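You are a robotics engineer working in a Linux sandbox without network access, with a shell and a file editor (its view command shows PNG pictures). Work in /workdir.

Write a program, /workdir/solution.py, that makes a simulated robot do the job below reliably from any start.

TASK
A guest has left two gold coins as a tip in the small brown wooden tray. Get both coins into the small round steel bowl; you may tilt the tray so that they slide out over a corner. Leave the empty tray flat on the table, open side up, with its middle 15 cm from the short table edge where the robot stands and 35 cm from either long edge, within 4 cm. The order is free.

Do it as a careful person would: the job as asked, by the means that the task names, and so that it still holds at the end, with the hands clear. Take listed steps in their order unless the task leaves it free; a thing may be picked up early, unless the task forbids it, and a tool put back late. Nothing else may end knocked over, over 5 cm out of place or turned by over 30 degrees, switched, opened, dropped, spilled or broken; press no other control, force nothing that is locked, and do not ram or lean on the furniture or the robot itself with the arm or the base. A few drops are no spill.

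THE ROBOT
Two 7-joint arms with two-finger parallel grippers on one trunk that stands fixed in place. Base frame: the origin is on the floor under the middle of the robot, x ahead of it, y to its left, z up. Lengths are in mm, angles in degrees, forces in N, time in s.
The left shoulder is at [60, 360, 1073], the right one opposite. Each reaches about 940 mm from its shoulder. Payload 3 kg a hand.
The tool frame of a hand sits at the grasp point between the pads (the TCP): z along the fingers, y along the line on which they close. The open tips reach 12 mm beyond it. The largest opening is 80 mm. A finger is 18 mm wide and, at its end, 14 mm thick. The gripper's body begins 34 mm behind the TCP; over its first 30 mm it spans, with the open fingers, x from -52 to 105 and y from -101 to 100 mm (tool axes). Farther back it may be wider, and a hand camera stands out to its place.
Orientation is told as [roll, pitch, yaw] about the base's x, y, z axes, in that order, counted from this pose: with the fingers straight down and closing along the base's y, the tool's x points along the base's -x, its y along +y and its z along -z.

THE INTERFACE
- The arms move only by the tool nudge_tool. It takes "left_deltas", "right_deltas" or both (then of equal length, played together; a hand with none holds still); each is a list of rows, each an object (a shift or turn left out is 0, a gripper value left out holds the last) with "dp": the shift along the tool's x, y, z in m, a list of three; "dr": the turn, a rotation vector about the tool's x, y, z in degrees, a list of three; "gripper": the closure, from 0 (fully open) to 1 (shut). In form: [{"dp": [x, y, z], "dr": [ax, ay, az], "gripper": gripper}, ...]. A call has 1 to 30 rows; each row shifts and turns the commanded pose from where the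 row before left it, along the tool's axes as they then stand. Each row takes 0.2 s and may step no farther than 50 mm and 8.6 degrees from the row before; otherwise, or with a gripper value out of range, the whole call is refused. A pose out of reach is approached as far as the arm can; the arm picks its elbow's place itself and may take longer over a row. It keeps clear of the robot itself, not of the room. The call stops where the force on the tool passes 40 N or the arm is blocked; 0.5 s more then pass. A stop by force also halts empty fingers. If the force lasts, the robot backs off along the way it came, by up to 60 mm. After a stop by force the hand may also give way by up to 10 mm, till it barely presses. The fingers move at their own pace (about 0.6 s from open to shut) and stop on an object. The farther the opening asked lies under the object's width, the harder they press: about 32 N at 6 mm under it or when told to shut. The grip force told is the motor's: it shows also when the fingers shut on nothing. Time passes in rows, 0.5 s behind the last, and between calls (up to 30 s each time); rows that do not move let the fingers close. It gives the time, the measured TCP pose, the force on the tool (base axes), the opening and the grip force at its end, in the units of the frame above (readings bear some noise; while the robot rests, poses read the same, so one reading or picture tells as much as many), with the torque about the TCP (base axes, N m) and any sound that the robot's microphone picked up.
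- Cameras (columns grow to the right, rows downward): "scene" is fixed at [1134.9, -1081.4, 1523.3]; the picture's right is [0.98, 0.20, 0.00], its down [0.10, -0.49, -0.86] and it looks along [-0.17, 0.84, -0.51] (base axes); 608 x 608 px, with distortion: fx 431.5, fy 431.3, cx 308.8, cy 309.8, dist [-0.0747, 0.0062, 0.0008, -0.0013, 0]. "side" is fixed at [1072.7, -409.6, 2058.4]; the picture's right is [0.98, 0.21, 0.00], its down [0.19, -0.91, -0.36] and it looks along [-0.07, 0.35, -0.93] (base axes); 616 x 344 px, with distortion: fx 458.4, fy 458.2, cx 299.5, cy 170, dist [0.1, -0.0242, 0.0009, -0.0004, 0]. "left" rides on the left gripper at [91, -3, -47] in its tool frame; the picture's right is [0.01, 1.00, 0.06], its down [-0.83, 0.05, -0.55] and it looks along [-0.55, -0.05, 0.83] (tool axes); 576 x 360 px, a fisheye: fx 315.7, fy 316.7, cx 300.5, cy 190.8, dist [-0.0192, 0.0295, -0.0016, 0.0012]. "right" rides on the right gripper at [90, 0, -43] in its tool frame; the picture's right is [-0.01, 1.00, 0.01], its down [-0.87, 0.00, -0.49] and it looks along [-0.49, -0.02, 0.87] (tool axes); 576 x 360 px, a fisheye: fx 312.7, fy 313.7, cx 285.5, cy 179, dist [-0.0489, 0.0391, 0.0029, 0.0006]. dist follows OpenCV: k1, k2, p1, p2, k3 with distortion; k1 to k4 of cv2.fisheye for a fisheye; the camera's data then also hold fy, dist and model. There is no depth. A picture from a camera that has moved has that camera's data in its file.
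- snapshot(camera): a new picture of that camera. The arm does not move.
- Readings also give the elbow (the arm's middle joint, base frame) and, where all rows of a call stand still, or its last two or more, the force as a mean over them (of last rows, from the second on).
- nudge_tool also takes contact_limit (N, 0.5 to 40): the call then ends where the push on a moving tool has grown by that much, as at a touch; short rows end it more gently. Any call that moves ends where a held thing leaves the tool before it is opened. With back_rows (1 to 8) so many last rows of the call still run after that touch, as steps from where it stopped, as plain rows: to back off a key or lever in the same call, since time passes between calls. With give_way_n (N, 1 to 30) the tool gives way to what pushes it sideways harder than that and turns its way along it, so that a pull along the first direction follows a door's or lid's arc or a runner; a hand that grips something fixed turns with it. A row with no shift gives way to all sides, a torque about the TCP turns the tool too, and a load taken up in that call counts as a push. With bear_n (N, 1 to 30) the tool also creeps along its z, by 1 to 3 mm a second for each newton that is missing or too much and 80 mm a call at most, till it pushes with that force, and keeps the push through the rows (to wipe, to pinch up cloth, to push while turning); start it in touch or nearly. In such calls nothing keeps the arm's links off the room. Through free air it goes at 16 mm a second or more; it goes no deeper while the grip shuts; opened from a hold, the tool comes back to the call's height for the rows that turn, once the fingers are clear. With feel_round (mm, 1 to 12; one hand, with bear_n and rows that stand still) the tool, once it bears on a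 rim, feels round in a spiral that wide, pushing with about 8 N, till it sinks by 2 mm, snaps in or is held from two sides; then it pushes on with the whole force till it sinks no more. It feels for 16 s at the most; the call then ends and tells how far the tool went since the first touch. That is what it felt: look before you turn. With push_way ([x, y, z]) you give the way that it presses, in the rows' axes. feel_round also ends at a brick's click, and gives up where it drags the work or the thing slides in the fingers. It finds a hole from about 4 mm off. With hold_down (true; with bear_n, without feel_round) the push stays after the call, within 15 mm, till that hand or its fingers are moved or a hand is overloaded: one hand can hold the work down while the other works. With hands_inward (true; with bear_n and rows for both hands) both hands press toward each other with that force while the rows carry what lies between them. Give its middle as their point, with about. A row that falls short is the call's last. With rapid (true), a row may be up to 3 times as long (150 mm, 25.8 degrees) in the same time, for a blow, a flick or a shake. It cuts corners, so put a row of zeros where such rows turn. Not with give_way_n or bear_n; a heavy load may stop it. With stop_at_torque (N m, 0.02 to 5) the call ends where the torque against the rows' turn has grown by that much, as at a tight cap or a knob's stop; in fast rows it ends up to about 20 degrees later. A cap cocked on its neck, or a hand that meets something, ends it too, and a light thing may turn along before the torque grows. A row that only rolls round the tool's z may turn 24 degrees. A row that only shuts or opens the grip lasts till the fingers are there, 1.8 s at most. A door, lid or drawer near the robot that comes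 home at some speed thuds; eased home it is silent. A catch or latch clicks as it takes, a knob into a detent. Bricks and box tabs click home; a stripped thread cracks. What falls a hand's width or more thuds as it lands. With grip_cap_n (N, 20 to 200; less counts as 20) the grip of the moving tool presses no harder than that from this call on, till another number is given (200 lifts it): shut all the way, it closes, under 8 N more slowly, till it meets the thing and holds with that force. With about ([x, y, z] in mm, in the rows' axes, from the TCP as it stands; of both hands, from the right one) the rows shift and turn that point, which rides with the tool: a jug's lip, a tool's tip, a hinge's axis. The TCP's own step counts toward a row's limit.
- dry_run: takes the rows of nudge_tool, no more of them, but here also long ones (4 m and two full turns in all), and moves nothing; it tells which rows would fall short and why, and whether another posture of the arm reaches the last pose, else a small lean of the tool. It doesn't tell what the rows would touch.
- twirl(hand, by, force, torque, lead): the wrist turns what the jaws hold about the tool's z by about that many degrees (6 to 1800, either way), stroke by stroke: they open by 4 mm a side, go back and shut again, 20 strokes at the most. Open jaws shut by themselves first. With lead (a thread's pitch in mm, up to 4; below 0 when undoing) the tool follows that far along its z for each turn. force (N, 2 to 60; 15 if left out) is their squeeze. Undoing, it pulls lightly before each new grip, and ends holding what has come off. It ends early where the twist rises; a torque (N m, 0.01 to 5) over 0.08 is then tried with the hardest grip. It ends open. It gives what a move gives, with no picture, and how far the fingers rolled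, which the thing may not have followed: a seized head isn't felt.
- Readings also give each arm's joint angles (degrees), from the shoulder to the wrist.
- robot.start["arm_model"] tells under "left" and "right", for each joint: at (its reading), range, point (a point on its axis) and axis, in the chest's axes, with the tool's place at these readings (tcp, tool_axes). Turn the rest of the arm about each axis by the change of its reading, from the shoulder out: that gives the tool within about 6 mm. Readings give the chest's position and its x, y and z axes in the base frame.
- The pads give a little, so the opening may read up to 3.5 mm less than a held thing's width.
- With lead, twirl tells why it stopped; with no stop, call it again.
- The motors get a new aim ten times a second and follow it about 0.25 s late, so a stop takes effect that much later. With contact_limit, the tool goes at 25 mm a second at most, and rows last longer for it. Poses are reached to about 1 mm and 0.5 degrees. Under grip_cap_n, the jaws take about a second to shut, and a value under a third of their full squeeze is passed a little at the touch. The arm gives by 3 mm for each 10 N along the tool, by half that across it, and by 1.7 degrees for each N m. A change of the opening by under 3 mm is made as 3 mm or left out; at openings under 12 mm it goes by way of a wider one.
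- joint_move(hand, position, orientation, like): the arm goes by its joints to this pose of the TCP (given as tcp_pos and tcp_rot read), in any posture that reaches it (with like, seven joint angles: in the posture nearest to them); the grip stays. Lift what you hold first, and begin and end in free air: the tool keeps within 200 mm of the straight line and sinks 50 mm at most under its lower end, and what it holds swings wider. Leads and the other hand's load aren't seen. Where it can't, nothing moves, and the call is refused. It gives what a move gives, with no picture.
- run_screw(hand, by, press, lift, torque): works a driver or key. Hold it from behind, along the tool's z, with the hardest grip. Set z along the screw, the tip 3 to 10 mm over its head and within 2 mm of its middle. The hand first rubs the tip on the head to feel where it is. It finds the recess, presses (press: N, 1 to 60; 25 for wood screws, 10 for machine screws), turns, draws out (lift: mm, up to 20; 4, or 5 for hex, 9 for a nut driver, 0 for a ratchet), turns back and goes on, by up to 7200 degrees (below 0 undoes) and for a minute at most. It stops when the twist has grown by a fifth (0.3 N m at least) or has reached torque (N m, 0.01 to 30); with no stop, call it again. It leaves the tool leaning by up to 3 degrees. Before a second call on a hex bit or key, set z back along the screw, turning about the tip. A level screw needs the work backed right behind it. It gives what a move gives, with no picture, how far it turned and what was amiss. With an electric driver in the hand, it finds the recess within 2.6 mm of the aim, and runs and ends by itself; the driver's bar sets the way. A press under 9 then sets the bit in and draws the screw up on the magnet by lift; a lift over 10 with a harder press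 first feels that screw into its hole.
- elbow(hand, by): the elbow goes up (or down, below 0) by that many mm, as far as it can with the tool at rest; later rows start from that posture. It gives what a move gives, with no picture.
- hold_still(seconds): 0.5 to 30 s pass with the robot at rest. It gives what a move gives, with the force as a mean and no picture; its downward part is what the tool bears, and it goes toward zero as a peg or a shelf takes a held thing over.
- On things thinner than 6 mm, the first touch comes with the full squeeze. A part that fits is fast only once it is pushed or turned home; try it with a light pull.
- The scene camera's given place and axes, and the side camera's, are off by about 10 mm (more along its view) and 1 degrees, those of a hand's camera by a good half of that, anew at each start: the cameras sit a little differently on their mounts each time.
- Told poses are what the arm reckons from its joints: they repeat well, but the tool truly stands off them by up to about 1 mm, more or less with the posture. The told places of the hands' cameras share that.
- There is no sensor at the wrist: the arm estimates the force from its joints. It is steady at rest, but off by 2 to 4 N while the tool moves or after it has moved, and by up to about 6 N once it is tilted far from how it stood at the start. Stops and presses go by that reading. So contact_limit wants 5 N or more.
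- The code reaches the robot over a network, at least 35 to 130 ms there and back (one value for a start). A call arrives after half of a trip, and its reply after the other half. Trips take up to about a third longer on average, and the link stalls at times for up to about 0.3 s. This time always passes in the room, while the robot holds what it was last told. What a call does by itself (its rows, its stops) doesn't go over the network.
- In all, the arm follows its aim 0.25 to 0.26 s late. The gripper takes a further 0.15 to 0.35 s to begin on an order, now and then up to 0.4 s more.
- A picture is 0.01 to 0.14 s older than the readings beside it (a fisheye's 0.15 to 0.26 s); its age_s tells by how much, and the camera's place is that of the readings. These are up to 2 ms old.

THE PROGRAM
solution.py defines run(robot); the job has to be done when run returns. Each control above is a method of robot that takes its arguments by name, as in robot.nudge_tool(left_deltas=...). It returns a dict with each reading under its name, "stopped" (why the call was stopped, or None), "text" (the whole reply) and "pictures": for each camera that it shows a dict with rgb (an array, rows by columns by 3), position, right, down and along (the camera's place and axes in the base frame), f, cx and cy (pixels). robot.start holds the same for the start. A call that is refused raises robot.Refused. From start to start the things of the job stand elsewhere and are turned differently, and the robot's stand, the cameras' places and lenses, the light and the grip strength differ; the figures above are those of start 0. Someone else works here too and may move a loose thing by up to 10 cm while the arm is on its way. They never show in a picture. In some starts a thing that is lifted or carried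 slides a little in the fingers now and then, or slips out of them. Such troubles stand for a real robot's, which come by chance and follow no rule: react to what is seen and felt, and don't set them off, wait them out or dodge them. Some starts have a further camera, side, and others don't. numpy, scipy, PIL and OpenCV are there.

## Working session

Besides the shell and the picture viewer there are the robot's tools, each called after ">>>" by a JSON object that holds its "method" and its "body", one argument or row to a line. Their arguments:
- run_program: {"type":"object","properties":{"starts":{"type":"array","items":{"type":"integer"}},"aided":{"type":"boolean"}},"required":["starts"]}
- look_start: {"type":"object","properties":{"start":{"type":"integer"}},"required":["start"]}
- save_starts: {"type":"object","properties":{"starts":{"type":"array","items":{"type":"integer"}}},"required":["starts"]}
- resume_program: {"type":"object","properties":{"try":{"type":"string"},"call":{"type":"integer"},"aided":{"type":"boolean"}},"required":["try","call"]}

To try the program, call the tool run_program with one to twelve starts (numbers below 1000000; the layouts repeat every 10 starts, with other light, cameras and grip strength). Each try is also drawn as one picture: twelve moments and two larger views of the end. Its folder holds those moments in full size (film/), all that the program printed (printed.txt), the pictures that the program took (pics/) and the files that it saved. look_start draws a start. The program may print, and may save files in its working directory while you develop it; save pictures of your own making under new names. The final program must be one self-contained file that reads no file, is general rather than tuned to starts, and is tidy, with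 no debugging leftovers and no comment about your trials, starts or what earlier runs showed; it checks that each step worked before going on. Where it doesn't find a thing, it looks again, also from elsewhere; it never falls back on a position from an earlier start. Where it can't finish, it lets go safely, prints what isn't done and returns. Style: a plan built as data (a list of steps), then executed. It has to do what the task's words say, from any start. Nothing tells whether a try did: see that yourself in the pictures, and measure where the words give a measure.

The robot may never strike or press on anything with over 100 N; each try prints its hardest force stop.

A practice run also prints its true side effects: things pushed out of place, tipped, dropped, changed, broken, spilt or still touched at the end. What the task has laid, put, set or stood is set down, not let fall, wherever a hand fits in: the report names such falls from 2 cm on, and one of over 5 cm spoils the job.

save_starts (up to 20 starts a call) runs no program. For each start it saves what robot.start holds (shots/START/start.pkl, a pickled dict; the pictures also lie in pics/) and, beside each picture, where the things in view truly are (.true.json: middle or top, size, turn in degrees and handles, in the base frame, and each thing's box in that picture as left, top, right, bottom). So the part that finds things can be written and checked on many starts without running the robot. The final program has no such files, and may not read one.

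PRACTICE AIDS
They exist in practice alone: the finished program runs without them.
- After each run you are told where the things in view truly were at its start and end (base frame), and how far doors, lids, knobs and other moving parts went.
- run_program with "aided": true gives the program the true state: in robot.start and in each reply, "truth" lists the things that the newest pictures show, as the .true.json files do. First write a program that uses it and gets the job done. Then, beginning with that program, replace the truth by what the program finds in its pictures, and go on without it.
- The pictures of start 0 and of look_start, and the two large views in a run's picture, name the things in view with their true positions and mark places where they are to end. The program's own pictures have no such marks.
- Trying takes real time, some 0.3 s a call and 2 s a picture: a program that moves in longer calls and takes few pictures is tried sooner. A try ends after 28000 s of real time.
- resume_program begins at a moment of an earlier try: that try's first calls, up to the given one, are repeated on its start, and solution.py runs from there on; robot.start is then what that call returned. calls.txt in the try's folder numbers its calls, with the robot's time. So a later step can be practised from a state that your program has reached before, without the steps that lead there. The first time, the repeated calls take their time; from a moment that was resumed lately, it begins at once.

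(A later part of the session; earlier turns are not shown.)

```bash
cd /workdir; ls shots/0 shots/0/pics; cat shots/0/pics/000_scene.true.json; echo; python3 -c "
import pickle, pprint
s=pickle.load(open('shots/0/start.pkl','rb'))
for k,v in s.items():
    if k=='pictures':
        for c,p in v.items(): print(c,{a:(b.shape if a=='rgb' else b) for a,b in p.items()})
    else: print(k, v)
"
python3 -c "
import json,pickle
for i in range(20):
    s=pickle.load(open(f'shots/{i}/start.pkl','rb'))
    print(i, s['left_tcp_pos'], s['left_tcp_rot'], s['right_tcp_pos'], s['right_tcp_rot'], list(s['pictures']), s['pictures']['scene']['position'])
    t=json.load(open(f'shots/{i}/pics/000_scene.true.json'))
    print('   ',json.dumps(t))
" | cut -c1-1200
```

```text
shots/0:
pics
start.pkl

shots/0/pics:
000_left.json
000_left.png
000_left.true.json
000_right.json
000_right.png
000_right.true.json
000_scene.json
000_scene.png
000_scene.true.json
000_side.json
000_side.png
000_side.true.json
{"time_s": 0.0, "things": [{"name": "coin", "centre": [698.0, -236.0, 754.0], "size": [25.0, 25.0, 2.0], "yaw": -5.0, "tilt": 0, "foot_top_z": [753.0, 755.0], "box": [206, 375, 215, 382]}, {"name": "small steel bowl", "centre": [666.0, 103.0, 767.0], "size": [84.0, 80.0, 37.0], "yaw": 5.0, "tilt": 0, "foot_top_z": [749.0, 785.0], "box": [226, 299, 252, 320]}, {"name": "coin", "centre": [751.0, -241.0, 754.0], "size": [25.0, 25.0, 2.0], "yaw": -5.0, "tilt": 0, "foot_top_z": [753.0, 755.0], "box": [223, 378, 233, 385]}, {"name": "bill tray", "centre": [725.0, -238.0, 760.0], "size": [139.0, 96.0, 23.0], "yaw": -5.0, "tilt": 0, "foot_top_z": [749.0, 772.0], "box": [189, 360, 248, 396]}, {"name": "first aisle table", "top": [1069.0, -75.0, 749.0], "size": [1160.0, 660.0], "yaw": -5.0}, {"name": "nozzle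 cap", "centre": [867.0, -107.0, 936.0], "size": [40.0, 40.0, 52.0], "yaw": 32.0, "tilt": 0, "foot_top_z": [910.0, 962.0], "box": [272, 295, 287, 316]}]}
stopped None
text clock: 0.0
left_tcp_pos: [527.8, 128.0, 1053.3]
left_tcp_rot: [0.0, 0.0, 0.0]
left_ft_force: [0.0, 0.0, 0.0]
left_wrist_torque: [0.0, 0.0, 0.0]
left_gripper_width: 80.1
left_gripper_force: 0.0
left_joint angles: [20.6, -3.2, 5.7, 125.1, 0.4, 58.2, 26.1]
left_elbow: [117.0, 330.0, 1393.1]
right_tcp_pos: [416.4, -334.0, 1092.8]
right_tcp_rot: [-0.1, 0.0, 0.1]
right_ft_force: [0.0, 0.0, 0.0]
right_wrist_torque: [0.0, 0.0, 0.0]
right_gripper_width: 80.1
right_gripper_force: 0.1
right_joint angles: [-0.1, -35.4, 3.8, 149.0, 2.4, 66.4, 1.9]
right_elbow: [-56.2, -354.0, 1378.0]
chest position: [0.2, -0.0, 1073.0]
chest axes: [[1.0, 0.0, 0.0], [0.0, 1.0, 0.0], [0.0, 0.0, 1.0]]
clock 0.0
left_tcp_pos [527.8, 128.0, 1053.3]
left_tcp_rot [0.0, 0.0, 0.0]
left_ft_force [0.0, 0.0, 0.0]
left_wrist_torque [0.0, 0.0, 0.0]
left_gripper_width 80.1
left_gripper_force 0.0
left_joint angles [20.6, -3.2, 5.7, 125.1, 0.4, 58.2, 26.1]
left_elbow [117.0, 330.0, 1393.1]
right_tcp_pos [416.4, -334.0, 1092.8]
right_tcp_rot [-0.1, 0.0, 0.1]
right_ft_force [0.0, 0.0, 0.0]
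right_wrist_torque [0.0, 0.0, 0.0]
right_gripper_width 80.1
right_gripper_force 0.1
right_joint angles [-0.1, -35.4, 3.8, 149.0, 2.4, 66.4, 1.9]
right_elbow [-56.2, -354.0, 1378.0]
chest position [0.2, -0.0, 1073.0]
chest axes [[1.0, 0.0, 0.0], [0.0, 1.0, 0.0], [0.0, 0.0, 1.0]]
scene {'position': array([ 1134.9, -1081.4,  1523.3]), 'right': array([0.9792, 0.2027, 0.    ]), 'down': array([ 0.1025, -0.4948, -0.8629]), 'along': array([-0.1749,  0.845 , -0.5053]), 'f': 431.5, 'cx': 308.8, 'cy': 309.8, 'fy': 431.3, 'dist': array([-0.0747,  0.0062,  0.0008, -0.0013,  0.    ]), 'model': 'radial', 'age_s': 0.027, 'rgb': (608, 608, 3)}
right {'position': array([ 325.6, -333.9, 1136.3]), 'right': array([ 0.0077,  0.9999, -0.0149]), 'down': array([8.701e-01, 6.000e-04, 4.929e-01]), 'along': array([ 0.4928, -0.0167, -0.8699]), 'f': 312.7, 'cx': 285.5, 'cy': 179.0, 'fy': 313.7, 'dist': array([-0.0489,  0.0391,  0.0029,  0.0006]), 'model': 'fisheye', 'age_s': 0.238, 'rgb': (360, 576, 3)}
left {'position': array([ 437.3,  124.6, 1100. ]), 'right': array([-0.0131,  0.9979, -0.0638]), 'down': array([0.8324, 0.0462, 0.5524]), 'along': array([ 0.5542, -0.0459, -0.8311]), 'f': 315.7, 'cx': 300.5, 'cy': 190.8, 'fy': 316.7, 'dist': array([-0.0192,  0.0295, -0.0016,  0.0012]), 'model': 'fisheye', 'age_s': 0.242, 'rgb': (360, 576, 3)}
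side {'position': array([1072.7, -409.6, 2058.4]), 'right': array([0.9784, 0.2068, 0.    ]), 'down': array([ 0.193 , -0.9132, -0.3589]), 'along': array([-0.0742,  0.3511, -0.9334]), 'f': 458.4, 'cx': 299.5, 'cy': 170.0, 'fy': 458.2, 'dist': array([ 0.1   , -0.0242,  0.0009, -0.0004,  0.    ]), 'model': 'radial', 'age_s': 0.032, 'rgb': (344, 616, 3)}
arm_model {'left': {'at': [20.62, -3.21, 5.71, 125.1, 0.36, 58.15, 26.14], 'range': [[-164.0, 164.0], [-99.0, 99.0], [-164.0, 164.0], [6.0, 174.0], [-164.0, 164.0], [-33.0, 179.0], [-209.0, 119.0]], 'point': [[60.0, 360.0, 0.0], [60.0, 360.0, 0.0], [43.4, 366.2, 315.5], [117.2, 329.7, 320.1], [448.9, 166.5, 187.2], [448.9, 166.5, 187.2], [527.8, 127.8, 80.2]], 'axis': [[0.0, 0.0, -1.0], [0.3522, 0.9359, 0.0], [0.0525, -0.0197, -0.9984], [0.4434, 0.8963, 0.0056], [-0.7623, 0.3738, 0.5284], [0.4405, 0.8978, 0.0003], [0.0006, -0.0007, 1.0]], 'slides': [False, False, False, False, False, False, False], 'tcp': [527.7, 127.9, -19.8], 'tool_axes': [[-1.0, -0.0001, 0.0006], [-0.0001, 1.0, 0.0007], [-0.0006, 0.0007, -1.0]]}, 'right': {'at': [-0.14, -35.39, 3.85, 148.97, 2.36, 66.43, 1.93], 'range': [[-164.0, 164.0], [-99.0, 99.0], [-164.0, 164.0], [6.0, 174.0], [-164.0, 164.0], [-33.0, 179.0], [-209.0, 119.0]], 'point': [[60.0, -360.0, 0.0], [60.0, -360.0, 0.0], [-123.0, -359.6, 257.6], [-55.9, -354.2, 305.3], [328.6, -337.1, 227.0], [328.6, -337.1, 227.0], [416.4, -334.0, 119.9]], 'axis': [[0.0, 0.0, 1.0], [0.0024, 1.0, 0.0], [-0.5792, 0.0014, 0.8152], [-0.0523, 0.9979, -0.0389], [0.9157, 0.0324, -0.4006], [-0.0358, 0.9994, -0.0011], [-0.0007, -0.0011, -1.0]], 'slides': [False, False, False, False, False, False, False], 'tcp': [416.4, -334.1, 19.9], 'tool_axes': [[-1.0, -0.0022, 0.0008], [-0.0022, 1.0, -0.0011], [-0.0007, -0.0011, -1.0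]]}}
0 [527.8, 128.0, 1053.3] [0.0, 0.0, 0.0] [416.4, -334.0, 1092.8] [-0.1, 0.0, 0.1] ['scene', 'right', 'left', 'side'] [ 1134.9 -1081.4  1523.3]
    {"time_s": 0.0, "things": [{"name": "coin", "centre": [698.0, -236.0, 754.0], "size": [25.0, 25.0, 2.0], "yaw": -5.0, "tilt": 0, "foot_top_z": [753.0, 755.0], "box": [206, 375, 215, 382]}, {"name": "small steel bowl", "centre": [666.0, 103.0, 767.0], "size": [84.0, 80.0, 37.0], "yaw": 5.0, "tilt": 0, "foot_top_z": [749.0, 785.0], "box": [226, 299, 252, 320]}, {"name": "coin", "centre": [751.0, -241.0, 754.0], "size": [25.0, 25.0, 2.0], "yaw": -5.0, "tilt": 0, "foot_top_z": [753.0, 755.0], "box": [223, 378, 233, 385]}, {"name": "bill tray", "centre": [725.0, -238.0, 760.0], "size": [139.0, 96.0, 23.0], "yaw": -5.0, "tilt": 0, "foot_top_z": [749.0, 772.0], "box": [189, 360, 248, 396]}, {"name": "first aisle table", "top": [1069.0, -75.0, 749.0], "size": [1160.0, 660.0], "yaw": -5.0}, {"name": "nozzle cap", "centre": [867.0, -107.0, 936.0], "size": [40.0, 40.0, 52.0], "yaw": 32.0, "tilt": 0, "foot_top_z": [910.0, 962.0], "box": [272, 295, 287, 316]}]}
1 [519.5, 155.8, 1102.2] [0.0, 0.0, 0.0] [466.1, -320.1, 1086.2] [0.0, 0.0, 0.0] ['scene', 'right', 'left', 'side'] [2037.  -646.3 1879.1]
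    {"time_s": 0.0, "things": [{"name": "coin", "centre": [686.0, -220.0, 753.0], "size": [26.0, 26.0, 2.0], "yaw": -5.0, "tilt": 0, "foot_top_z": [752.0, 754.0], "box": [159, 321, 168, 326]}, {"name": "small steel bowl", "centre": [770.0, 4.0, 767.0], "size": [84.0, 80.0, 37.0], "yaw": 13.0, "tilt": 0, "foot_top_z": [748.0, 785.0], "box": [230, 295, 243, 319]}, {"name": "coin", "centre": [734.0, -224.0, 753.0], "size": [26.0, 26.0, 2.0], "yaw": -5.0, "tilt": 0, "foot_top_z": [752.0, 754.0], "box": [165, 330, 174, 336]}, {"name": "bill tray", "centre": [710.0, -222.0, 759.0], "size": [124.0, 86.0, 21.0], "yaw": -5.0, "tilt": 0, "foot_top_z": [748.0, 769.0], "box": [146, 308, 189, 345]}, {"name": "first aisle table", "top": [1054.0, -59.0, 748.0], "size": [1160.0, 660.0], "yaw": -5.0}, {"name": "nozzle cap", "centre": [870.0, -27.0, 935.0], "size": [40.0, 40.0, 52.0], "yaw": -11.0, "tilt": 0, "foot_top_z": [909.0, 961.0], "box": [243, 271, 258, 293]}]}
2 [532.1, 262.2, 1045.8] [0.0, 0.0, -0.1] [556.3, -287.8, 1093.8] [0.0, 0.0, 0.1] ['scene', 'right', 'left', 'side'] [1723.8  449.4 1795.4]
    {"time_s": 0.0, "things": [{"name": "coin", "centre": [718.0, -101.0, 747.0], "size": [28.0, 28.0, 2.0], "yaw": 4.0, "tilt": 0, "foot_top_z": [745.0, 748.0], "box": [221, 216, 230, 222]}, {"name": "small steel bowl", "centre": [793.0, 219.0, 760.0], "size": [84.0, 80.0, 37.0], "yaw": -64.0, "tilt": 0, "foot_top_z": [741.0, 778.0], "box": [296, 240, 324, 266]}, {"name": "coin", "centre": [769.0, -98.0, 747.0], "size": [28.0, 28.0, 2.0], "yaw": 4.0, "tilt": 0, "foot_top_z": [745.0, 748.0], "box": [217, 225, 225, 232]}, {"name": "bill tray", "centre": [743.0, -100.0, 753.0], "size": [132.0, 92.0, 22.0], "yaw": 4.0, "tilt": 0, "foot_top_z": [741.0, 764.0], "box": [204, 205, 242, 240]},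 {"name": "first aisle table", "top": [1061.0, 111.0, 741.0], "size": [1160.0, 660.0], "yaw": 4.0}, {"name": "nozzle cap", "centre": [866.0, 45.0, 928.0], "size": [40.0, 40.0, 52.0], "yaw": -14.0, "tilt": 0, "foot_top_z": [902.0, 954.0], "box": [239, 210, 253, 229]}]}
3 [605.9, 191.4, 1043.2] [0.0, 0.0, 0.2] [598.5, -352.1, 1065.5] [0.0, 0.0, 0.0] ['scene', 'right', 'left', 'side'] [ 169.2 -796.1 1312.4]
    {"time_s": 0.0, "things": [{"name": "coin", "centre": [671.0, -124.0, 756.0], "size": [28.0, 28.0, 2.0], "yaw": -2.0, "tilt": 0, "foot_top_z": [755.0, 757.0], "box": [434, 399, 457, 412]}, {"name": "small steel bowl", "centre": [774.0, 136.0, 769.0], "size": [84.0, 80.0, 37.0], "yaw": 163.0, "tilt": 0, "foot_top_z": [751.0, 787.0], "box": [377, 276, 434, 319]}, {"name": "coin", "centre": [725.0, -126.0, 756.0], "size": [28.0, 28.0, 2.0], "yaw": -2.0, "tilt": 0, "foot_top_z": [755.0, 757.0], "box": [470, 388, 493, 402]}, {"name": "bill tray", "centre": [698.0, -125.0, 762.0], "size": [140.0, 97.0, 24.0], "yaw": -2.0, "tilt": 0, "foot_top_z": [751.0, 774.0], "box": [400, 360, 530, 434]}, {"name": "first aisle table", "top": [1034.0, 54.0, 751.0], "size": [1160.0, 660.0], "yaw": -2.0}, {"name": "nozzle cap", "centre": [850.0, 24.0, 938.0], "size": [40.0, 40.0, 52.0], "yaw": -63.0, "tilt": 0, "foot_top_z": [912.0, 964.0], "box": [483, 193, 506, 233]}, {"name": "ketchup bottle", "centre": [850.0, 24.0, 831.0], "size": [56.0, 56.0, 160.0], "yaw": -63.0, "tilt": 0, "foot_top_z": [751.0, 911.0], "box": [468, 229, 516, 337]}, {"name": "jar cap", "centre": [946.0, 151.0, 824.0], "size": 
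4 [636.4, 168.9, 1023.0] [0.0, 0.0, -0.1] [447.8, -310.7, 1031.4] [0.0, 0.0, -0.1] ['scene', 'right', 'left', 'side'] [ 337.5 -926.2 1368.8]
    {"time_s": 0.0, "things": [{"name": "coin", "centre": [684.0, -218.0, 743.0], "size": [28.0, 28.0, 2.0], "yaw": -5.0, "tilt": 0, "foot_top_z": [742.0, 744.0], "box": [309, 371, 326, 382]}, {"name": "small steel bowl", "centre": [775.0, 75.0, 757.0], "size": [84.0, 80.0, 37.0], "yaw": 67.0, "tilt": 0, "foot_top_z": [738.0, 775.0], "box": [276, 263, 318, 296]}, {"name": "coin", "centre": [731.0, -223.0, 743.0], "size": [28.0, 28.0, 2.0], "yaw": -5.0, "tilt": 0, "foot_top_z": [742.0, 744.0], "box": [334, 365, 351, 376]}, {"name": "bill tray", "centre": [708.0, -221.0, 749.0], "size": [125.0, 86.0, 21.0], "yaw": -5.0, "tilt": 0, "foot_top_z": [738.0, 760.0], "box": [288, 346, 372, 397]}, {"name": "first aisle table", "top": [1053.0, -61.0, 738.0], "size": [1160.0, 660.0], "yaw": -5.0}, {"name": "nozzle cap", "centre": [884.0, 5.0, 925.0], "size": [40.0, 40.0, 52.0], "yaw": -54.0, "tilt": 0, "foot_top_z": [899.0, 951.0], "box": [351, 197, 372, 227]}, {"name": "ketchup bottle", "centre": [884.0, 5.0, 818.0], "size": [56.0, 56.0, 160.0], "yaw": -54.0, "tilt": 0, "foot_top_z": [738.0, 898.0], "box": [344, 223, 375, 299]}, {"name": "jar cap", "centre": [957.0, -12.0, 812.0], "size": [45
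5 [533.7, 191.6, 1030.6] [0.0, 0.0, 0.1] [648.8, -219.1, 1020.3] [0.0, 0.0, 0.1] ['scene', 'right', 'left', 'side'] [1836.9  112.1 1712. ]
    {"time_s": 0.0, "things": [{"name": "coin", "centre": [676.0, -76.0, 755.0], "size": [27.0, 27.0, 2.0], "yaw": 5.0, "tilt": 0, "foot_top_z": [754.0, 756.0], "box": [188, 226, 199, 233]}, {"name": "small steel bowl", "centre": [719.0, 72.0, 769.0], "size": [84.0, 80.0, 37.0], "yaw": -12.0, "tilt": 0, "foot_top_z": [750.0, 787.0], "box": [231, 215, 265, 244]}, {"name": "coin", "centre": [725.0, -72.0, 755.0], "size": [27.0, 27.0, 2.0], "yaw": 5.0, "tilt": 0, "foot_top_z": [754.0, 756.0], "box": [189, 238, 199, 245]}, {"name": "bill tray", "centre": [701.0, -74.0, 761.0], "size": [127.0, 88.0, 22.0], "yaw": 5.0, "tilt": 0, "foot_top_z": [750.0, 772.0], "box": [175, 214, 213, 254]}, {"name": "nozzle cap", "centre": [813.0, 174.0, 937.0], "size": [40.0, 40.0, 52.0], "yaw": 10.0, "tilt": 0, "foot_top_z": [911.0, 963.0], "box": [279, 187, 297, 212]}, {"name": "ketchup bottle", "centre": [813.0, 174.0, 830.0], "size": [56.0, 56.0, 160.0], "yaw": 10.0, "tilt": 0, "foot_top_z": [750.0, 910.0], "box": [277, 206, 302, 264]}, {"name": "jar cap", "centre": [896.0, 34.0, 824.0], "size": [45.0, 45.0, 21.0], "yaw": 154.0, "tilt": 0, "foot_top_z": [813.0, 834.0], "box": [224, 256, 244, 274]}, {"
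6 [517.3, 148.2, 1030.1] [0.0, 0.0, 0.0] [467.0, -361.8, 1035.1] [0.0, 0.0, 0.0] ['scene', 'right', 'left', 'side'] [ 1078.1 -1069.5  1514.8]
    {"time_s": 0.0, "things": [{"name": "coin", "centre": [640.0, -208.0, 747.0], "size": [27.0, 27.0, 2.0], "yaw": -4.0, "tilt": 0, "foot_top_z": [746.0, 748.0], "box": [177, 372, 187, 379]}, {"name": "small steel bowl", "centre": [787.0, 60.0, 760.0], "size": [84.0, 80.0, 37.0], "yaw": -103.0, "tilt": 0, "foot_top_z": [742.0, 779.0], "box": [244, 312, 254, 334]}, {"name": "coin", "centre": [693.0, -211.0, 747.0], "size": [27.0, 27.0, 2.0], "yaw": -4.0, "tilt": 0, "foot_top_z": [746.0, 748.0], "box": [195, 375, 205, 382]}, {"name": "bill tray", "centre": [666.0, -210.0, 754.0], "size": [138.0, 96.0, 23.0], "yaw": -4.0, "tilt": 0, "foot_top_z": [742.0, 766.0], "box": [159, 358, 220, 393]}, {"name": "first aisle table", "top": [1008.0, -43.0, 742.0], "size": [1160.0, 660.0], "yaw": -4.0}, {"name": "nozzle cap", "centre": [830.0, -49.0, 929.0], "size": [40.0, 40.0, 52.0], "yaw": 7.0, "tilt": 0, "foot_top_z": [903.0, 955.0], "box": [256, 285, 270, 306]}, {"name": "ketchup bottle", "centre": [830.0, -49.0, 822.0], "size": [56.0, 56.0, 160.0], "yaw": 7.0, "tilt": 0, "foot_top_z": [742.0, 902.0], "box": [253, 304, 274, 356]}]}
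7 [628.5, 247.2, 1060.1] [0.0, 0.0, 0.0] [517.9, -276.7, 1014.5] [0.0, 0.1, 0.0] ['scene', 'right', 'left', 'side'] [1203.4 -844.  1638.9]
    {"time_s": 0.0, "things": [{"name": "coin", "centre": [723.0, -105.0, 751.0], "size": [26.0, 26.0, 2.0], "yaw": 2.0, "tilt": 0, "foot_top_z": [750.0, 752.0], "box": [190, 365, 200, 373]}, {"name": "small steel bowl", "centre": [662.0, 209.0, 765.0], "size": [84.0, 80.0, 37.0], "yaw": -20.0, "tilt": 0, "foot_top_z": [746.0, 783.0], "box": [207, 281, 234, 304]}, {"name": "coin", "centre": [772.0, -103.0, 751.0], "size": [26.0, 26.0, 2.0], "yaw": 2.0, "tilt": 0, "foot_top_z": [750.0, 752.0], "box": [208, 368, 217, 376]}, {"name": "bill tray", "centre": [747.0, -104.0, 757.0], "size": [129.0, 89.0, 22.0], "yaw": 2.0, "tilt": 0, "foot_top_z": [746.0, 768.0], "box": [174, 351, 232, 387]}, {"name": "first aisle table", "top": [1070.0, 99.0, 746.0], "size": [1160.0, 660.0], "yaw": 2.0}, {"name": "nozzle cap", "centre": [860.0, 135.0, 933.0], "size": [40.0, 40.0, 52.0], "yaw": -31.0, "tilt": 0, "foot_top_z": [907.0, 959.0], "box": [264, 264, 278, 284]}, {"name": "ketchup bottle", "centre": [860.0, 135.0, 826.0], "size": [56.0, 56.0, 160.0], "yaw": -31.0, "tilt": 0, "foot_top_z": [746.0, 906.0], "box": [261, 280, 282, 330]}, {"name": "jar cap", "centre": [971.0, 182.0, 820.0], "size": [4
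< truncated lines 79-80 >
...ox": [242, 198, 251, 203]}, {"name": "bill tray", "centre": [722.0, -123.0, 762.0], "size": [140.0, 97.0, 24.0], "yaw": 1.0, "tilt": 0, "foot_top_z": [750.0, 774.0], "box": [228, 177, 269, 211]}, {"name": "first aisle table", "top": [1049.0, 71.0, 750.0], "size": [1160.0, 660.0], "yaw": 1.0}, {"name": "nozzle cap", "centre": [886.0, 22.0, 937.0], "size": [40.0, 40.0, 52.0], "yaw": -13.0, "tilt": 0, "foot_top_z": [911.0, 963.0], "box": [274, 171, 290, 194]}, {"name": "ketchup bottle", "centre": [886.0, 22.0, 830.0], "size": [56.0, 56.0, 160.0], "yaw": -13.0, "tilt": 0, "foot_top_z": [750.0, 910.0], "box": [272, 190, 295, 240]}]}
9 [649.8, 236.9, 1065.3] [0.0, 0.0, 0.0] [550.3, -264.2, 1050.6] [0.0, -0.1, 0.0] ['scene', 'right', 'left', 'side'] [  768.6 -1053.7  1199.4]
    {"time_s": 0.0, "things": [{"name": "coin", "centre": [714.0, -122.0, 746.0], "size": [28.0, 28.0, 2.0], "yaw": 0.0, "tilt": 0, "foot_top_z": [745.0, 747.0], "box": [357, 419, 378, 427]}, {"name": "small steel bowl", "centre": [800.0, -12.0, 759.0], "size": [84.0, 80.0, 37.0], "yaw": 108.0, "tilt": 0, "foot_top_z": [741.0, 778.0], "box": [403, 363, 464, 408]}, {"name": "coin", "centre": [765.0, -122.0, 746.0], "size": [28.0, 28.0, 2.0], "yaw": 0.0, "tilt": 0, "foot_top_z": [745.0, 747.0], "box": [395, 422, 416, 429]}, {"name": "bill tray", "centre": [739.0, -122.0, 752.0], "size": [133.0, 92.0, 23.0], "yaw": 0.0, "tilt": 0, "foot_top_z": [741.0, 763.0], "box": [333, 397, 438, 446]}, {"name": "first aisle table", "top": [1069.0, 68.0, 741.0], "size": [1160.0, 660.0], "yaw": 0.0}, {"name": "nozzle cap", "centre": [907.0, 40.0, 928.0], "size": [40.0, 40.0, 52.0], "yaw": -28.0, "tilt": 0, "foot_top_z": [902.0, 954.0], "box": [497, 249, 527, 289]}, {"name": "jar cap", "centre": [942.0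, 153.0, 814.0], "size": [45.0, 45.0, 21.0], "yaw": 50.0, "tilt": 0, "foot_top_z": [804.0, 825.0], "box": [527, 313, 537, 331]}, {"name": "ketchup bottle", "centre": [907.0, 40.0, 821.0], "size": [56.0,
10 [406.4, 58.4, 1079.9] [0.0, 0.0, 0.0] [475.0, -340.6, 1042.2] [0.0, 0.0, 0.0] ['scene', 'right', 'left', 'side'] [ 1212.8 -1000.1  2127.5]
    {"time_s": 0.0, "things": [{"name": "coin", "centre": [698.0, -236.0, 754.0], "size": [25.0, 25.0, 2.0], "yaw": -5.0, "tilt": 0, "foot_top_z": [753.0, 755.0], "box": [178, 378, 186, 386]}, {"name": "small steel bowl", "centre": [666.0, 103.0, 767.0], "size": [84.0, 80.0, 37.0], "yaw": 5.0, "tilt": 0, "foot_top_z": [749.0, 785.0], "box": [194, 277, 222, 302]}, {"name": "coin", "centre": [751.0, -241.0, 754.0], "size": [25.0, 25.0, 2.0], "yaw": -5.0, "tilt": 0, "foot_top_z": [753.0, 755.0], "box": [195, 384, 203, 391]}, {"name": "bill tray", "centre": [725.0, -238.0, 760.0], "size": [139.0, 96.0, 23.0], "yaw": -5.0, "tilt": 0, "foot_top_z": [749.0, 772.0], "box": [161, 363, 218, 404]}, {"name": "first aisle table", "top": [1069.0, -75.0, 749.0], "size": [1160.0, 660.0], "yaw": -5.0}]}
11 [605.0, 169.8, 1040.2] [0.0, 0.0, 0.0] [503.0, -337.9, 1006.4] [0.0, 0.0, 0.0] ['scene', 'right', 'left', 'side'] [1079.1  804.3 1734.1]
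    {"time_s": 0.0, "things": [{"name": "coin", "centre": [686.0, -220.0, 753.0], "size": [26.0, 26.0, 2.0], "yaw": -5.0, "tilt": 0, "foot_top_z": [752.0, 754.0], "box": [383, 274, 390, 281]}, {"name": "small steel bowl", "centre": [770.0, 4.0, 767.0], "size": [84.0, 80.0, 37.0], "yaw": 13.0, "tilt": 0, "foot_top_z": [748.0, 785.0], "box": [363, 312, 392, 338]}, {"name": "coin", "centre": [734.0, -224.0, 753.0], "size": [26.0, 26.0, 2.0], "yaw": -5.0, "tilt": 0, "foot_top_z": [752.0, 754.0], "box": [368, 275, 376, 281]}, {"name": "bill tray", "centre": [710.0, -222.0, 759.0], "size": [124.0, 86.0, 21.0], "yaw": -5.0, "tilt": 0, "foot_top_z": [748.0, 769.0], "box": [360, 266, 399, 287]}, {"name": "first aisle table", "top": [1054.0, -59.0, 748.0], "size": [1160.0, 660.0], "yaw": -5.0}, {"name": "nozzle cap", "centre": [870.0, -27.0, 935.0], "size": [40.0, 40.0, 52.0], "yaw": -11.0, "tilt": 0, "foot_top_z": [909.0, 961.0], "box": [339, 273, 354, 293]}, {"name": "ketchup bottle", "centre": [870.0, -27.0, 828.0], "size": [56.0, 56.0, 160.0], "yaw": -11.0, "tilt": 0, "foot_top_z": [748.0, 908.0], "box": [334, 287, 356, 332]}, {"name": "jar cap", "centre": [969.0, 28.0, 822.0], "size": [
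12 [497.2, 237.5, 990.1] [0.0, -0.1, 0.1] [531.4, -259.2, 1006.3] [0.0, 0.0, 0.0] ['scene', 'right', 'left', 'side'] [1559.4 -314.4 1876.1]
    {"time_s": 0.0, "things": [{"name": "coin", "centre": [718.0, -101.0, 747.0], "size": [28.0, 28.0, 2.0], "yaw": 4.0, "tilt": 0, "foot_top_z": [745.0, 748.0], "box": [158, 327, 167, 334]}, {"name": "small steel bowl", "centre": [793.0, 219.0, 760.0], "size": [84.0, 80.0, 37.0], "yaw": -64.0, "tilt": 0, "foot_top_z": [741.0, 778.0], "box": [245, 275, 271, 300]}, {"name": "coin", "centre": [769.0, -98.0, 747.0], "size": [28.0, 28.0, 2.0], "yaw": 4.0, "tilt": 0, "foot_top_z": [745.0, 748.0], "box": [168, 336, 177, 344]}, {"name": "bill tray", "centre": [743.0, -100.0, 753.0], "size": [132.0, 92.0, 22.0], "yaw": 4.0, "tilt": 0, "foot_top_z": [741.0, 764.0], "box": [143, 312, 191, 356]}, {"name": "first aisle table", "top": [1061.0, 111.0, 741.0], "size": [1160.0, 660.0], "yaw": 4.0}, {"name": "nozzle cap", "centre": [866.0, 45.0, 928.0], "size": [40.0, 40.0, 52.0], "yaw": -14.0, "tilt": 0, "foot_top_z": [902.0, 954.0], "box": [215, 291, 230, 309]}]}
13 [598.3, 169.5, 1065.8] [0.0, -0.1, -0.1] [546.8, -262.1, 1095.0] [0.0, 0.0, 0.0] ['scene', 'right', 'left', 'side'] [ 261.3 -869.3 1102.9]
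    {"time_s": 0.0, "things": [{"name": "coin", "centre": [671.0, -124.0, 756.0], "size": [28.0, 28.0, 2.0], "yaw": -2.0, "tilt": 0, "foot_top_z": [755.0, 757.0], "box": [436, 404, 461, 414]}, {"name": "small steel bowl", "centre": [774.0, 136.0, 769.0], "size": [84.0, 80.0, 37.0], "yaw": 163.0, "tilt": 0, "foot_top_z": [751.0, 787.0], "box": [398, 306, 459, 346]}, {"name": "coin", "centre": [725.0, -126.0, 756.0], "size": [28.0, 28.0, 2.0], "yaw": -2.0, "tilt": 0, "foot_top_z": [755.0, 757.0], "box": [479, 400, 504, 408]}, {"name": "bill tray", "centre": [698.0, -125.0, 762.0], "size": [140.0, 97.0, 24.0], "yaw": -2.0, "tilt": 0, "foot_top_z": [751.0, 774.0], "box": [400, 373, 545, 433]}, {"name": "first aisle table", "top": [1034.0, 54.0, 751.0], "size": [1160.0, 660.0], "yaw": -2.0}, {"name": "nozzle cap", "centre": [850.0, 24.0, 938.0], "size": [40.0, 40.0, 52.0], "yaw": -63.0, "tilt": 0, "foot_top_z": [912.0, 964.0], "box": [507, 203, 539, 246]}, {"name": "ketchup bottle", "centre": [850.0, 24.0, 831.0], "size": [56.0, 56.0, 160.0], "yaw": -63.0, "tilt": 0, "foot_top_z": [751.0, 911.0], "box": [493, 243, 544, 365]}, {"name": "jar cap", "centre": [946.0, 151.0, 824.0], "size": 
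14 [558.1, 132.3, 1072.0] [0.0, 0.0, 0.0] [442.1, -338.8, 1000.4] [0.0, 0.0, 0.0] ['scene', 'right', 'left', 'side'] [1522.3  774.6 1569.6]
    {"time_s": 0.0, "things": [{"name": "coin", "centre": [684.0, -218.0, 743.0], "size": [28.0, 28.0, 2.0], "yaw": -5.0, "tilt": 0, "foot_top_z": [742.0, 744.0], "box": [359, 200, 365, 207]}, {"name": "small steel bowl", "centre": [775.0, 75.0, 757.0], "size": [84.0, 80.0, 37.0], "yaw": 67.0, "tilt": 0, "foot_top_z": [738.0, 775.0], "box": [387, 249, 423, 281]}, {"name": "coin", "centre": [732.0, -222.0, 743.0], "size": [28.0, 28.0, 2.0], "yaw": -5.0, "tilt": 0, "foot_top_z": [742.0, 744.0], "box": [341, 205, 351, 211]}, {"name": "bill tray", "centre": [708.0, -220.0, 749.0], "size": [125.0, 86.0, 21.0], "yaw": -5.0, "tilt": 0, "foot_top_z": [738.0, 760.0], "box": [328, 189, 380, 219]}, {"name": "first aisle table", "top": [1053.0, -61.0, 738.0], "size": [1160.0, 660.0], "yaw": -5.0}, {"name": "nozzle cap", "centre": [884.0, 6.0, 925.0], "size": [40.0, 40.0, 52.0], "yaw": -54.0, "tilt": 0, "foot_top_z": [899.0, 951.0], "box": [347, 197, 365, 222]}, {"name": "ketchup bottle", "centre": [884.0, 6.0, 818.0], "size": [56.0, 56.0, 160.0], "yaw": -54.0, "tilt": 0, "foot_top_z": [738.0, 898.0], "box": [339, 217, 367, 279]}]}
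15 [617.7, 212.5, 1042.5] [0.0, 0.0, 0.0] [477.7, -203.6, 1066.9] [0.0, 0.0, 0.1] ['scene', 'right', 'left', 'side'] [  973.7 -1017.   1158.9]
    {"time_s": 0.0, "things": [{"name": "coin", "centre": [676.0, -76.0, 755.0], "size": [27.0, 27.0, 2.0], "yaw": 5.0, "tilt": 0, "foot_top_z": [754.0, 756.0], "box": [330, 420, 350, 425]}, {"name": "small steel bowl", "centre": [719.0, 72.0, 769.0], "size": [84.0, 80.0, 37.0], "yaw": -12.0, "tilt": 0, "foot_top_z": [750.0, 787.0], "box": [369, 363, 427, 403]}, {"name": "coin", "centre": [725.0, -72.0, 755.0], "size": [27.0, 27.0, 2.0], "yaw": 5.0, "tilt": 0, "foot_top_z": [754.0, 756.0], "box": [366, 423, 386, 429]}, {"name": "bill tray", "centre": [701.0, -74.0, 761.0], "size": [127.0, 88.0, 22.0], "yaw": 5.0, "tilt": 0, "foot_top_z": [750.0, 772.0], "box": [305, 400, 409, 445]}, {"name": "first aisle table", "top": [1012.0, 145.0, 750.0], "size": [1160.0, 660.0], "yaw": 5.0}, {"name": "nozzle cap", "centre": [813.0, 174.0, 937.0], "size": [40.0, 40.0, 52.0], "yaw": 10.0, "tilt": 0, "foot_top_z": [911.0, 963.0], "box": [462, 248, 489, 285]}, {"name": "ketchup bottle", "centre": [813.0, 174.0, 830.0], "size": [56.0, 56.0, 160.0], "yaw": 10.0, "tilt": 0, "foot_top_z": [750.0, 910.0], "box": [454, 282, 494, 387]}, {"name": "jar cap", "centre": [895.0, 196.0, 824.0], "size": [45.0, 
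16 [680.4, 113.4, 993.2] [0.0, 0.1, 0.0] [529.4, -335.1, 1035.2] [0.0, 0.0, 0.0] ['scene', 'right', 'left', 'side'] [  561.7 -1112.9  1215. ]
    {"time_s": 0.0, "things": [{"name": "coin", "centre": [640.0, -208.0, 747.0], "size": [27.0, 27.0, 2.0], "yaw": -4.0, "tilt": 0, "foot_top_z": [746.0, 748.0], "box": [289, 399, 310, 409]}, {"name": "small steel bowl", "centre": [787.0, 61.0, 760.0], "size": [84.0, 80.0, 37.0], "yaw": -103.0, "tilt": 0, "foot_top_z": [742.0, 779.0], "box": [352, 300, 404, 338]}, {"name": "coin", "centre": [693.0, -211.0, 747.0], "size": [27.0, 27.0, 2.0], "yaw": -4.0, "tilt": 0, "foot_top_z": [746.0, 748.0], "box": [331, 400, 351, 409]}, {"name": "bill tray", "centre": [666.0, -209.0, 754.0], "size": [138.0, 96.0, 23.0], "yaw": -4.0, "tilt": 0, "foot_top_z": [742.0, 766.0], "box": [265, 376, 377, 426]}, {"name": "first aisle table", "top": [1008.0, -43.0, 742.0], "size": [1160.0, 660.0], "yaw": -4.0}, {"name": "nozzle cap", "centre": [830.0, -49.0, 929.0], "size": [40.0, 40.0, 52.0], "yaw": 7.0, "tilt": 0, "foot_top_z": [903.0, 955.0], "box": [412, 218, 441, 258]}, {"name": "ketchup bottle", "centre": [830.0, -49.0, 822.0], "size": [56.0, 56.0, 160.0], "yaw": 7.0, "tilt": 0, "foot_top_z": [742.0, 902.0], "box": [400, 254, 445, 365]}, {"name": "jar cap", "centre": [902.0, 40.0, 816.0], "size": [4
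17 [507.3, 271.4, 1015.8] [0.0, 0.0, 0.0] [472.9, -256.2, 1045.8] [0.0, 0.0, 0.0] ['scene', 'right', 'left', 'side'] [1633.1 -663.  1583. ]
    {"time_s": 0.0, "things": [{"name": "coin", "centre": [722.0, -105.0, 751.0], "size": [26.0, 26.0, 2.0], "yaw": 2.0, "tilt": 0, "foot_top_z": [750.0, 752.0], "box": [186, 366, 194, 372]}, {"name": "small steel bowl", "centre": [662.0, 209.0, 765.0], "size": [84.0, 80.0, 37.0], "yaw": -20.0, "tilt": 0, "foot_top_z": [746.0, 783.0], "box": [233, 305, 255, 325]}, {"name": "coin", "centre": [772.0, -103.0, 751.0], "size": [26.0, 26.0, 2.0], "yaw": 2.0, "tilt": 0, "foot_top_z": [750.0, 752.0], "box": [196, 372, 204, 378]}, {"name": "bill tray", "centre": [747.0, -104.0, 757.0], "size": [129.0, 89.0, 22.0], "yaw": 2.0, "tilt": 0, "foot_top_z": [746.0, 768.0], "box": [171, 354, 218, 388]}, {"name": "first aisle table", "top": [1070.0, 98.0, 746.0], "size": [1160.0, 660.0], "yaw": 2.0}, {"name": "nozzle cap", "centre": [860.0, 135.0, 933.0], "size": [40.0, 40.0, 52.0], "yaw": -31.0, "tilt": 0, "foot_top_z": [907.0, 959.0], "box": [262, 295, 275, 312]}, {"name": "ketchup bottle", "centre": [860.0, 135.0, 826.0], "size": [56.0, 56.0, 160.0], "yaw": -31.0, "tilt": 0, "foot_top_z": [746.0, 906.0], "box": [260, 309, 280, 353]}]}
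18 [650.8, 192.6, 1018.1] [0.0, 0.0, 0.0] [550.9, -239.3, 1105.1] [0.0, 0.0, 0.0] ['scene', 'right', 'left', 'side'] [ 342.2 -807.2 1381.6]
    {"time_s": 0.0, "things": [{"name": "coin", "centre": [695.0, -124.0, 756.0], "size": [25.0, 25.0, 2.0], "yaw": 1.0, "tilt": 0, "foot_top_z": [755.0, 757.0], "box": [323, 345, 338, 355]}, {"name": "small steel bowl", "centre": [771.0, 88.0, 769.0], "size": [84.0, 80.0, 37.0], "yaw": 125.0, "tilt": 0, "foot_top_z": [750.0, 787.0], "box": [298, 257, 340, 292]}, {"name": "coin", "centre": [749.0, -123.0, 756.0], "size": [25.0, 25.0, 2.0], "yaw": 1.0, "tilt": 0, "foot_top_z": [755.0, 757.0], "box": [350, 337, 365, 346]}, {"name": "bill tray", "centre": [722.0, -124.0, 762.0], "size": [140.0, 97.0, 24.0], "yaw": 1.0, "tilt": 0, "foot_top_z": [750.0, 774.0], "box": [298, 314, 391, 372]}, {"name": "nozzle cap", "centre": [886.0, 22.0, 937.0], "size": [40.0, 40.0, 52.0], "yaw": -13.0, "tilt": 0, "foot_top_z": [911.0, 963.0], "box": [379, 189, 400, 220]}, {"name": "ketchup bottle", "centre": [886.0, 22.0, 830.0], "size": [56.0, 56.0, 160.0], "yaw": -13.0, "tilt": 0, "foot_top_z": [750.0, 910.0], "box": [369, 216, 403, 294]}, {"name": "jar cap", "centre": [975.0, 159.0, 824.0], "size": [45.0, 45.0, 21.0], "yaw": 50.0, "tilt": 0, "foot_top_z": [813.0, 834.0]}, {"name": "chilli flakes jar"
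19 [651.3, 164.7, 1052.3] [0.0, 0.0, 0.0] [537.7, -270.2, 992.1] [0.0, 0.0, 0.0] ['scene', 'right', 'left', 'side'] [1906.7 -405.6 1529.7]
    {"time_s": 0.0, "things": [{"name": "coin", "centre": [714.0, -122.0, 746.0], "size": [28.0, 28.0, 2.0], "yaw": 0.0, "tilt": 0, "foot_top_z": [745.0, 747.0], "box": [145, 309, 154, 315]}, {"name": "small steel bowl", "centre": [800.0, -12.0, 759.0], "size": [84.0, 80.0, 37.0], "yaw": 108.0, "tilt": 0, "foot_top_z": [741.0, 778.0], "box": [178, 297, 208, 322]}, {"name": "coin", "centre": [765.0, -122.0, 746.0], "size": [28.0, 28.0, 2.0], "yaw": 0.0, "tilt": 0, "foot_top_z": [745.0, 747.0], "box": [151, 317, 160, 323]}, {"name": "bill tray", "centre": [739.0, -122.0, 752.0], "size": [133.0, 92.0, 23.0], "yaw": 0.0, "tilt": 0, "foot_top_z": [741.0, 763.0], "box": [130, 298, 175, 332]}, {"name": "first aisle table", "top": [1069.0, 68.0, 741.0], "size": [1160.0, 660.0], "yaw": 0.0}, {"name": "nozzle cap", "centre": [907.0, 40.0, 928.0], "size": [40.0, 40.0, 52.0], "yaw": -28.0, "tilt": 0, "foot_top_z": [902.0, 954.0], "box": [213, 260, 229, 281]}, {"name": "ketchup bottle", "centre": [907.0, 40.0, 821.0], "size": [56.0, 56.0, 160.0], "yaw": -28.0, "tilt": 0, "foot_top_z": [741.0, 901.0], "box": [211, 278, 237, 331]}, {"name": "jar cap", "centre": [942.0, 153.0, 814.0], "size": [45.
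```

```bash
cd /workdir; mkdir -p dev; cat > dev/common.py <<'E'
import json,pickle,glob,numpy as np
def load(i):
    s=pickle.load(open(f'/workdir/shots/{i}/start.pkl','rb'))
    th={}
    for f in sorted(glob.glob(f'/workdir/shots/{i}/pics/*.true.json')):
        for t in json.load(open(f))['things']:
            th[(t['name'],tuple(t.get('centre',t.get('top'))))]=t
    return s,list(th.values())
def get(th,n): 
    r=[t for t in th if t['name']==n]
    return r[0] if r else None
E
cd dev; python3 -c "
from common import *
for i in range(10):
    s,th=load(i); s2,th2=load(i+10)
    seen=set()
    print('---',i)
    for t in th+th2:
        c=t.get('centre',t.get('top'))
        k=(t['name'],round(c[0]/8),)
        if k in seen or t['name'] in ('coin','jar cap'): continue
        seen.add(k)
        print('  ',t['name'],[int(x) for x in c],[int(x) for x in t['size']],t['yaw'])
"
python3 -c "
from common import *
import cv2
rows=[]
for i in range(0,12,2):
    r=[]
    for j in (i,i+1):
        s,_=load(j)
        r+= [cv2.resize(s['pictures'][c]['rgb'],(480,300)) for c in ('right','left')]
    rows.append(np.hstack(r))
cv2.imwrite('m1.png',np.vstack(rows)[:,:,::-1])
"
```

```text
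--- 0
   small steel bowl [666, 103, 767] [84, 80, 37] 5.0
   bill tray [725, -238, 760] [139, 96, 23] -5.0
   first aisle table [1069, -75, 749] [1160, 660] -5.0
   nozzle cap [867, -107, 936] [40, 40, 52] 32.0
--- 1
   small steel bowl [770, 4, 767] [84, 80, 37] 13.0
   bill tray [710, -222, 759] [124, 86, 21] -5.0
   first aisle table [1054, -59, 748] [1160, 660] -5.0
   nozzle cap [870, -27, 935] [40, 40, 52] -11.0
   ketchup bottle [870, -27, 828] [56, 56, 160] -11.0
--- 2
   small steel bowl [793, 219, 760] [84, 80, 37] -64.0
   bill tray [743, -100, 753] [132, 92, 22] 4.0
   first aisle table [1061, 111, 741] [1160, 660] 4.0
   nozzle cap [866, 45, 928] [40, 40, 52] -14.0
--- 3
   small steel bowl [774, 136, 769] [84, 80, 37] 163.0
   bill tray [698, -125, 762] [140, 97, 24] -2.0
   first aisle table [1034, 54, 751] [1160, 660] -2.0
   nozzle cap [850, 24, 938] [40, 40, 52] -63.0
   ketchup bottle [850, 24, 831] [56, 56, 160] -63.0
   chilli flakes jar [946, 151, 782] [54, 51, 62] 46.0
--- 4
   small steel bowl [775, 75, 757] [84, 80, 37] 67.0
   bill tray [708, -221, 749] [125, 86, 21] -5.0
   first aisle table [1053, -61, 738] [1160, 660] -5.0
   nozzle cap [884, 5, 925] [40, 40, 52] -54.0
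   ketchup bottle [884, 5, 818] [56, 56, 160] -54.0
--- 5
   small steel bowl [719, 72, 769] [84, 80, 37] -12.0
   bill tray [701, -74, 761] [127, 88, 22] 5.0
   nozzle cap [813, 174, 937] [40, 40, 52] 10.0
   ketchup bottle [813, 174, 830] [56, 56, 160] 10.0
   oregano jar [896, 34, 781] [54, 51, 62] 154.0
   chilli flakes jar [895, 196, 781] [54, 51, 62] 89.0
   first aisle table [1012, 145, 750] [1160, 660] 5.0
   fork [980, 160, 829] [152, 21, 3] 144.0
   spoon [1000, 117, 834] [162, 36, 8] -95.0
--- 6
   small steel bowl [787, 60, 760] [84, 80, 37] -103.0
   bill tray [666, -210, 754] [138, 96, 23] -4.0
   first aisle table [1008, -43, 742] [1160, 660] -4.0
   nozzle cap [830, -49, 929] [40, 40, 52] 7.0
   ketchup bottle [830, -49, 822] [56, 56, 160] 7.0
   chilli flakes jar [902, 40, 773] [54, 51, 62] 101.0
   fork [981, -2, 824] [159, 21, 3] 139.0
   oregano jar [914, -70, 773] [54, 51, 62] -161.0
   spoon [997, -48, 826] [162, 36, 8] -100.0
   spoon [1028, -11, 826] [162, 36, 8] 20.0
   cutlery holder [1002, -21, 800] [86, 86, 115] 0.0
--- 7
   small steel bowl [662, 209, 765] [84, 80, 37] -20.0
   bill tray [747, -104, 757] [129, 89, 22] 2.0
   first aisle table [1070, 99, 746] [1160, 660] 2.0
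   nozzle cap [860, 135, 933] [40, 40, 52] -31.0
   ketchup bottle [860, 135, 826] [56, 56, 160] -31.0
--- 8
   small steel bowl [771, 88, 769] [84, 80, 37] 125.0
   bill tray [722, -123, 762] [140, 97, 24] 1.0
   first aisle table [1049, 71, 750] [1160, 660] 1.0
   nozzle cap [886, 22, 937] [40, 40, 52] -13.0
   ketchup bottle [886, 22, 830] [56, 56, 160] -13.0
   chilli flakes jar [975, 159, 781] [54, 51, 62] 50.0
   fork [1017, 89, 838] [172, 23, 3] 141.0
   spoon [1035, 44, 834] [162, 36, 8] -99.0
--- 9
   small steel bowl [800, -12, 759] [84, 80, 37] 108.0
   bill tray [739, -122, 752] [133, 92, 23] 0.0
   first aisle table [1069, 68, 741] [1160, 660] 0.0
   nozzle cap [907, 40, 928] [40, 40, 52] -28.0
   ketchup bottle [907, 40, 821] [56, 56, 160] -28.0
   chilli flakes jar [942, 153, 772] [54, 51, 62] 50.0
```

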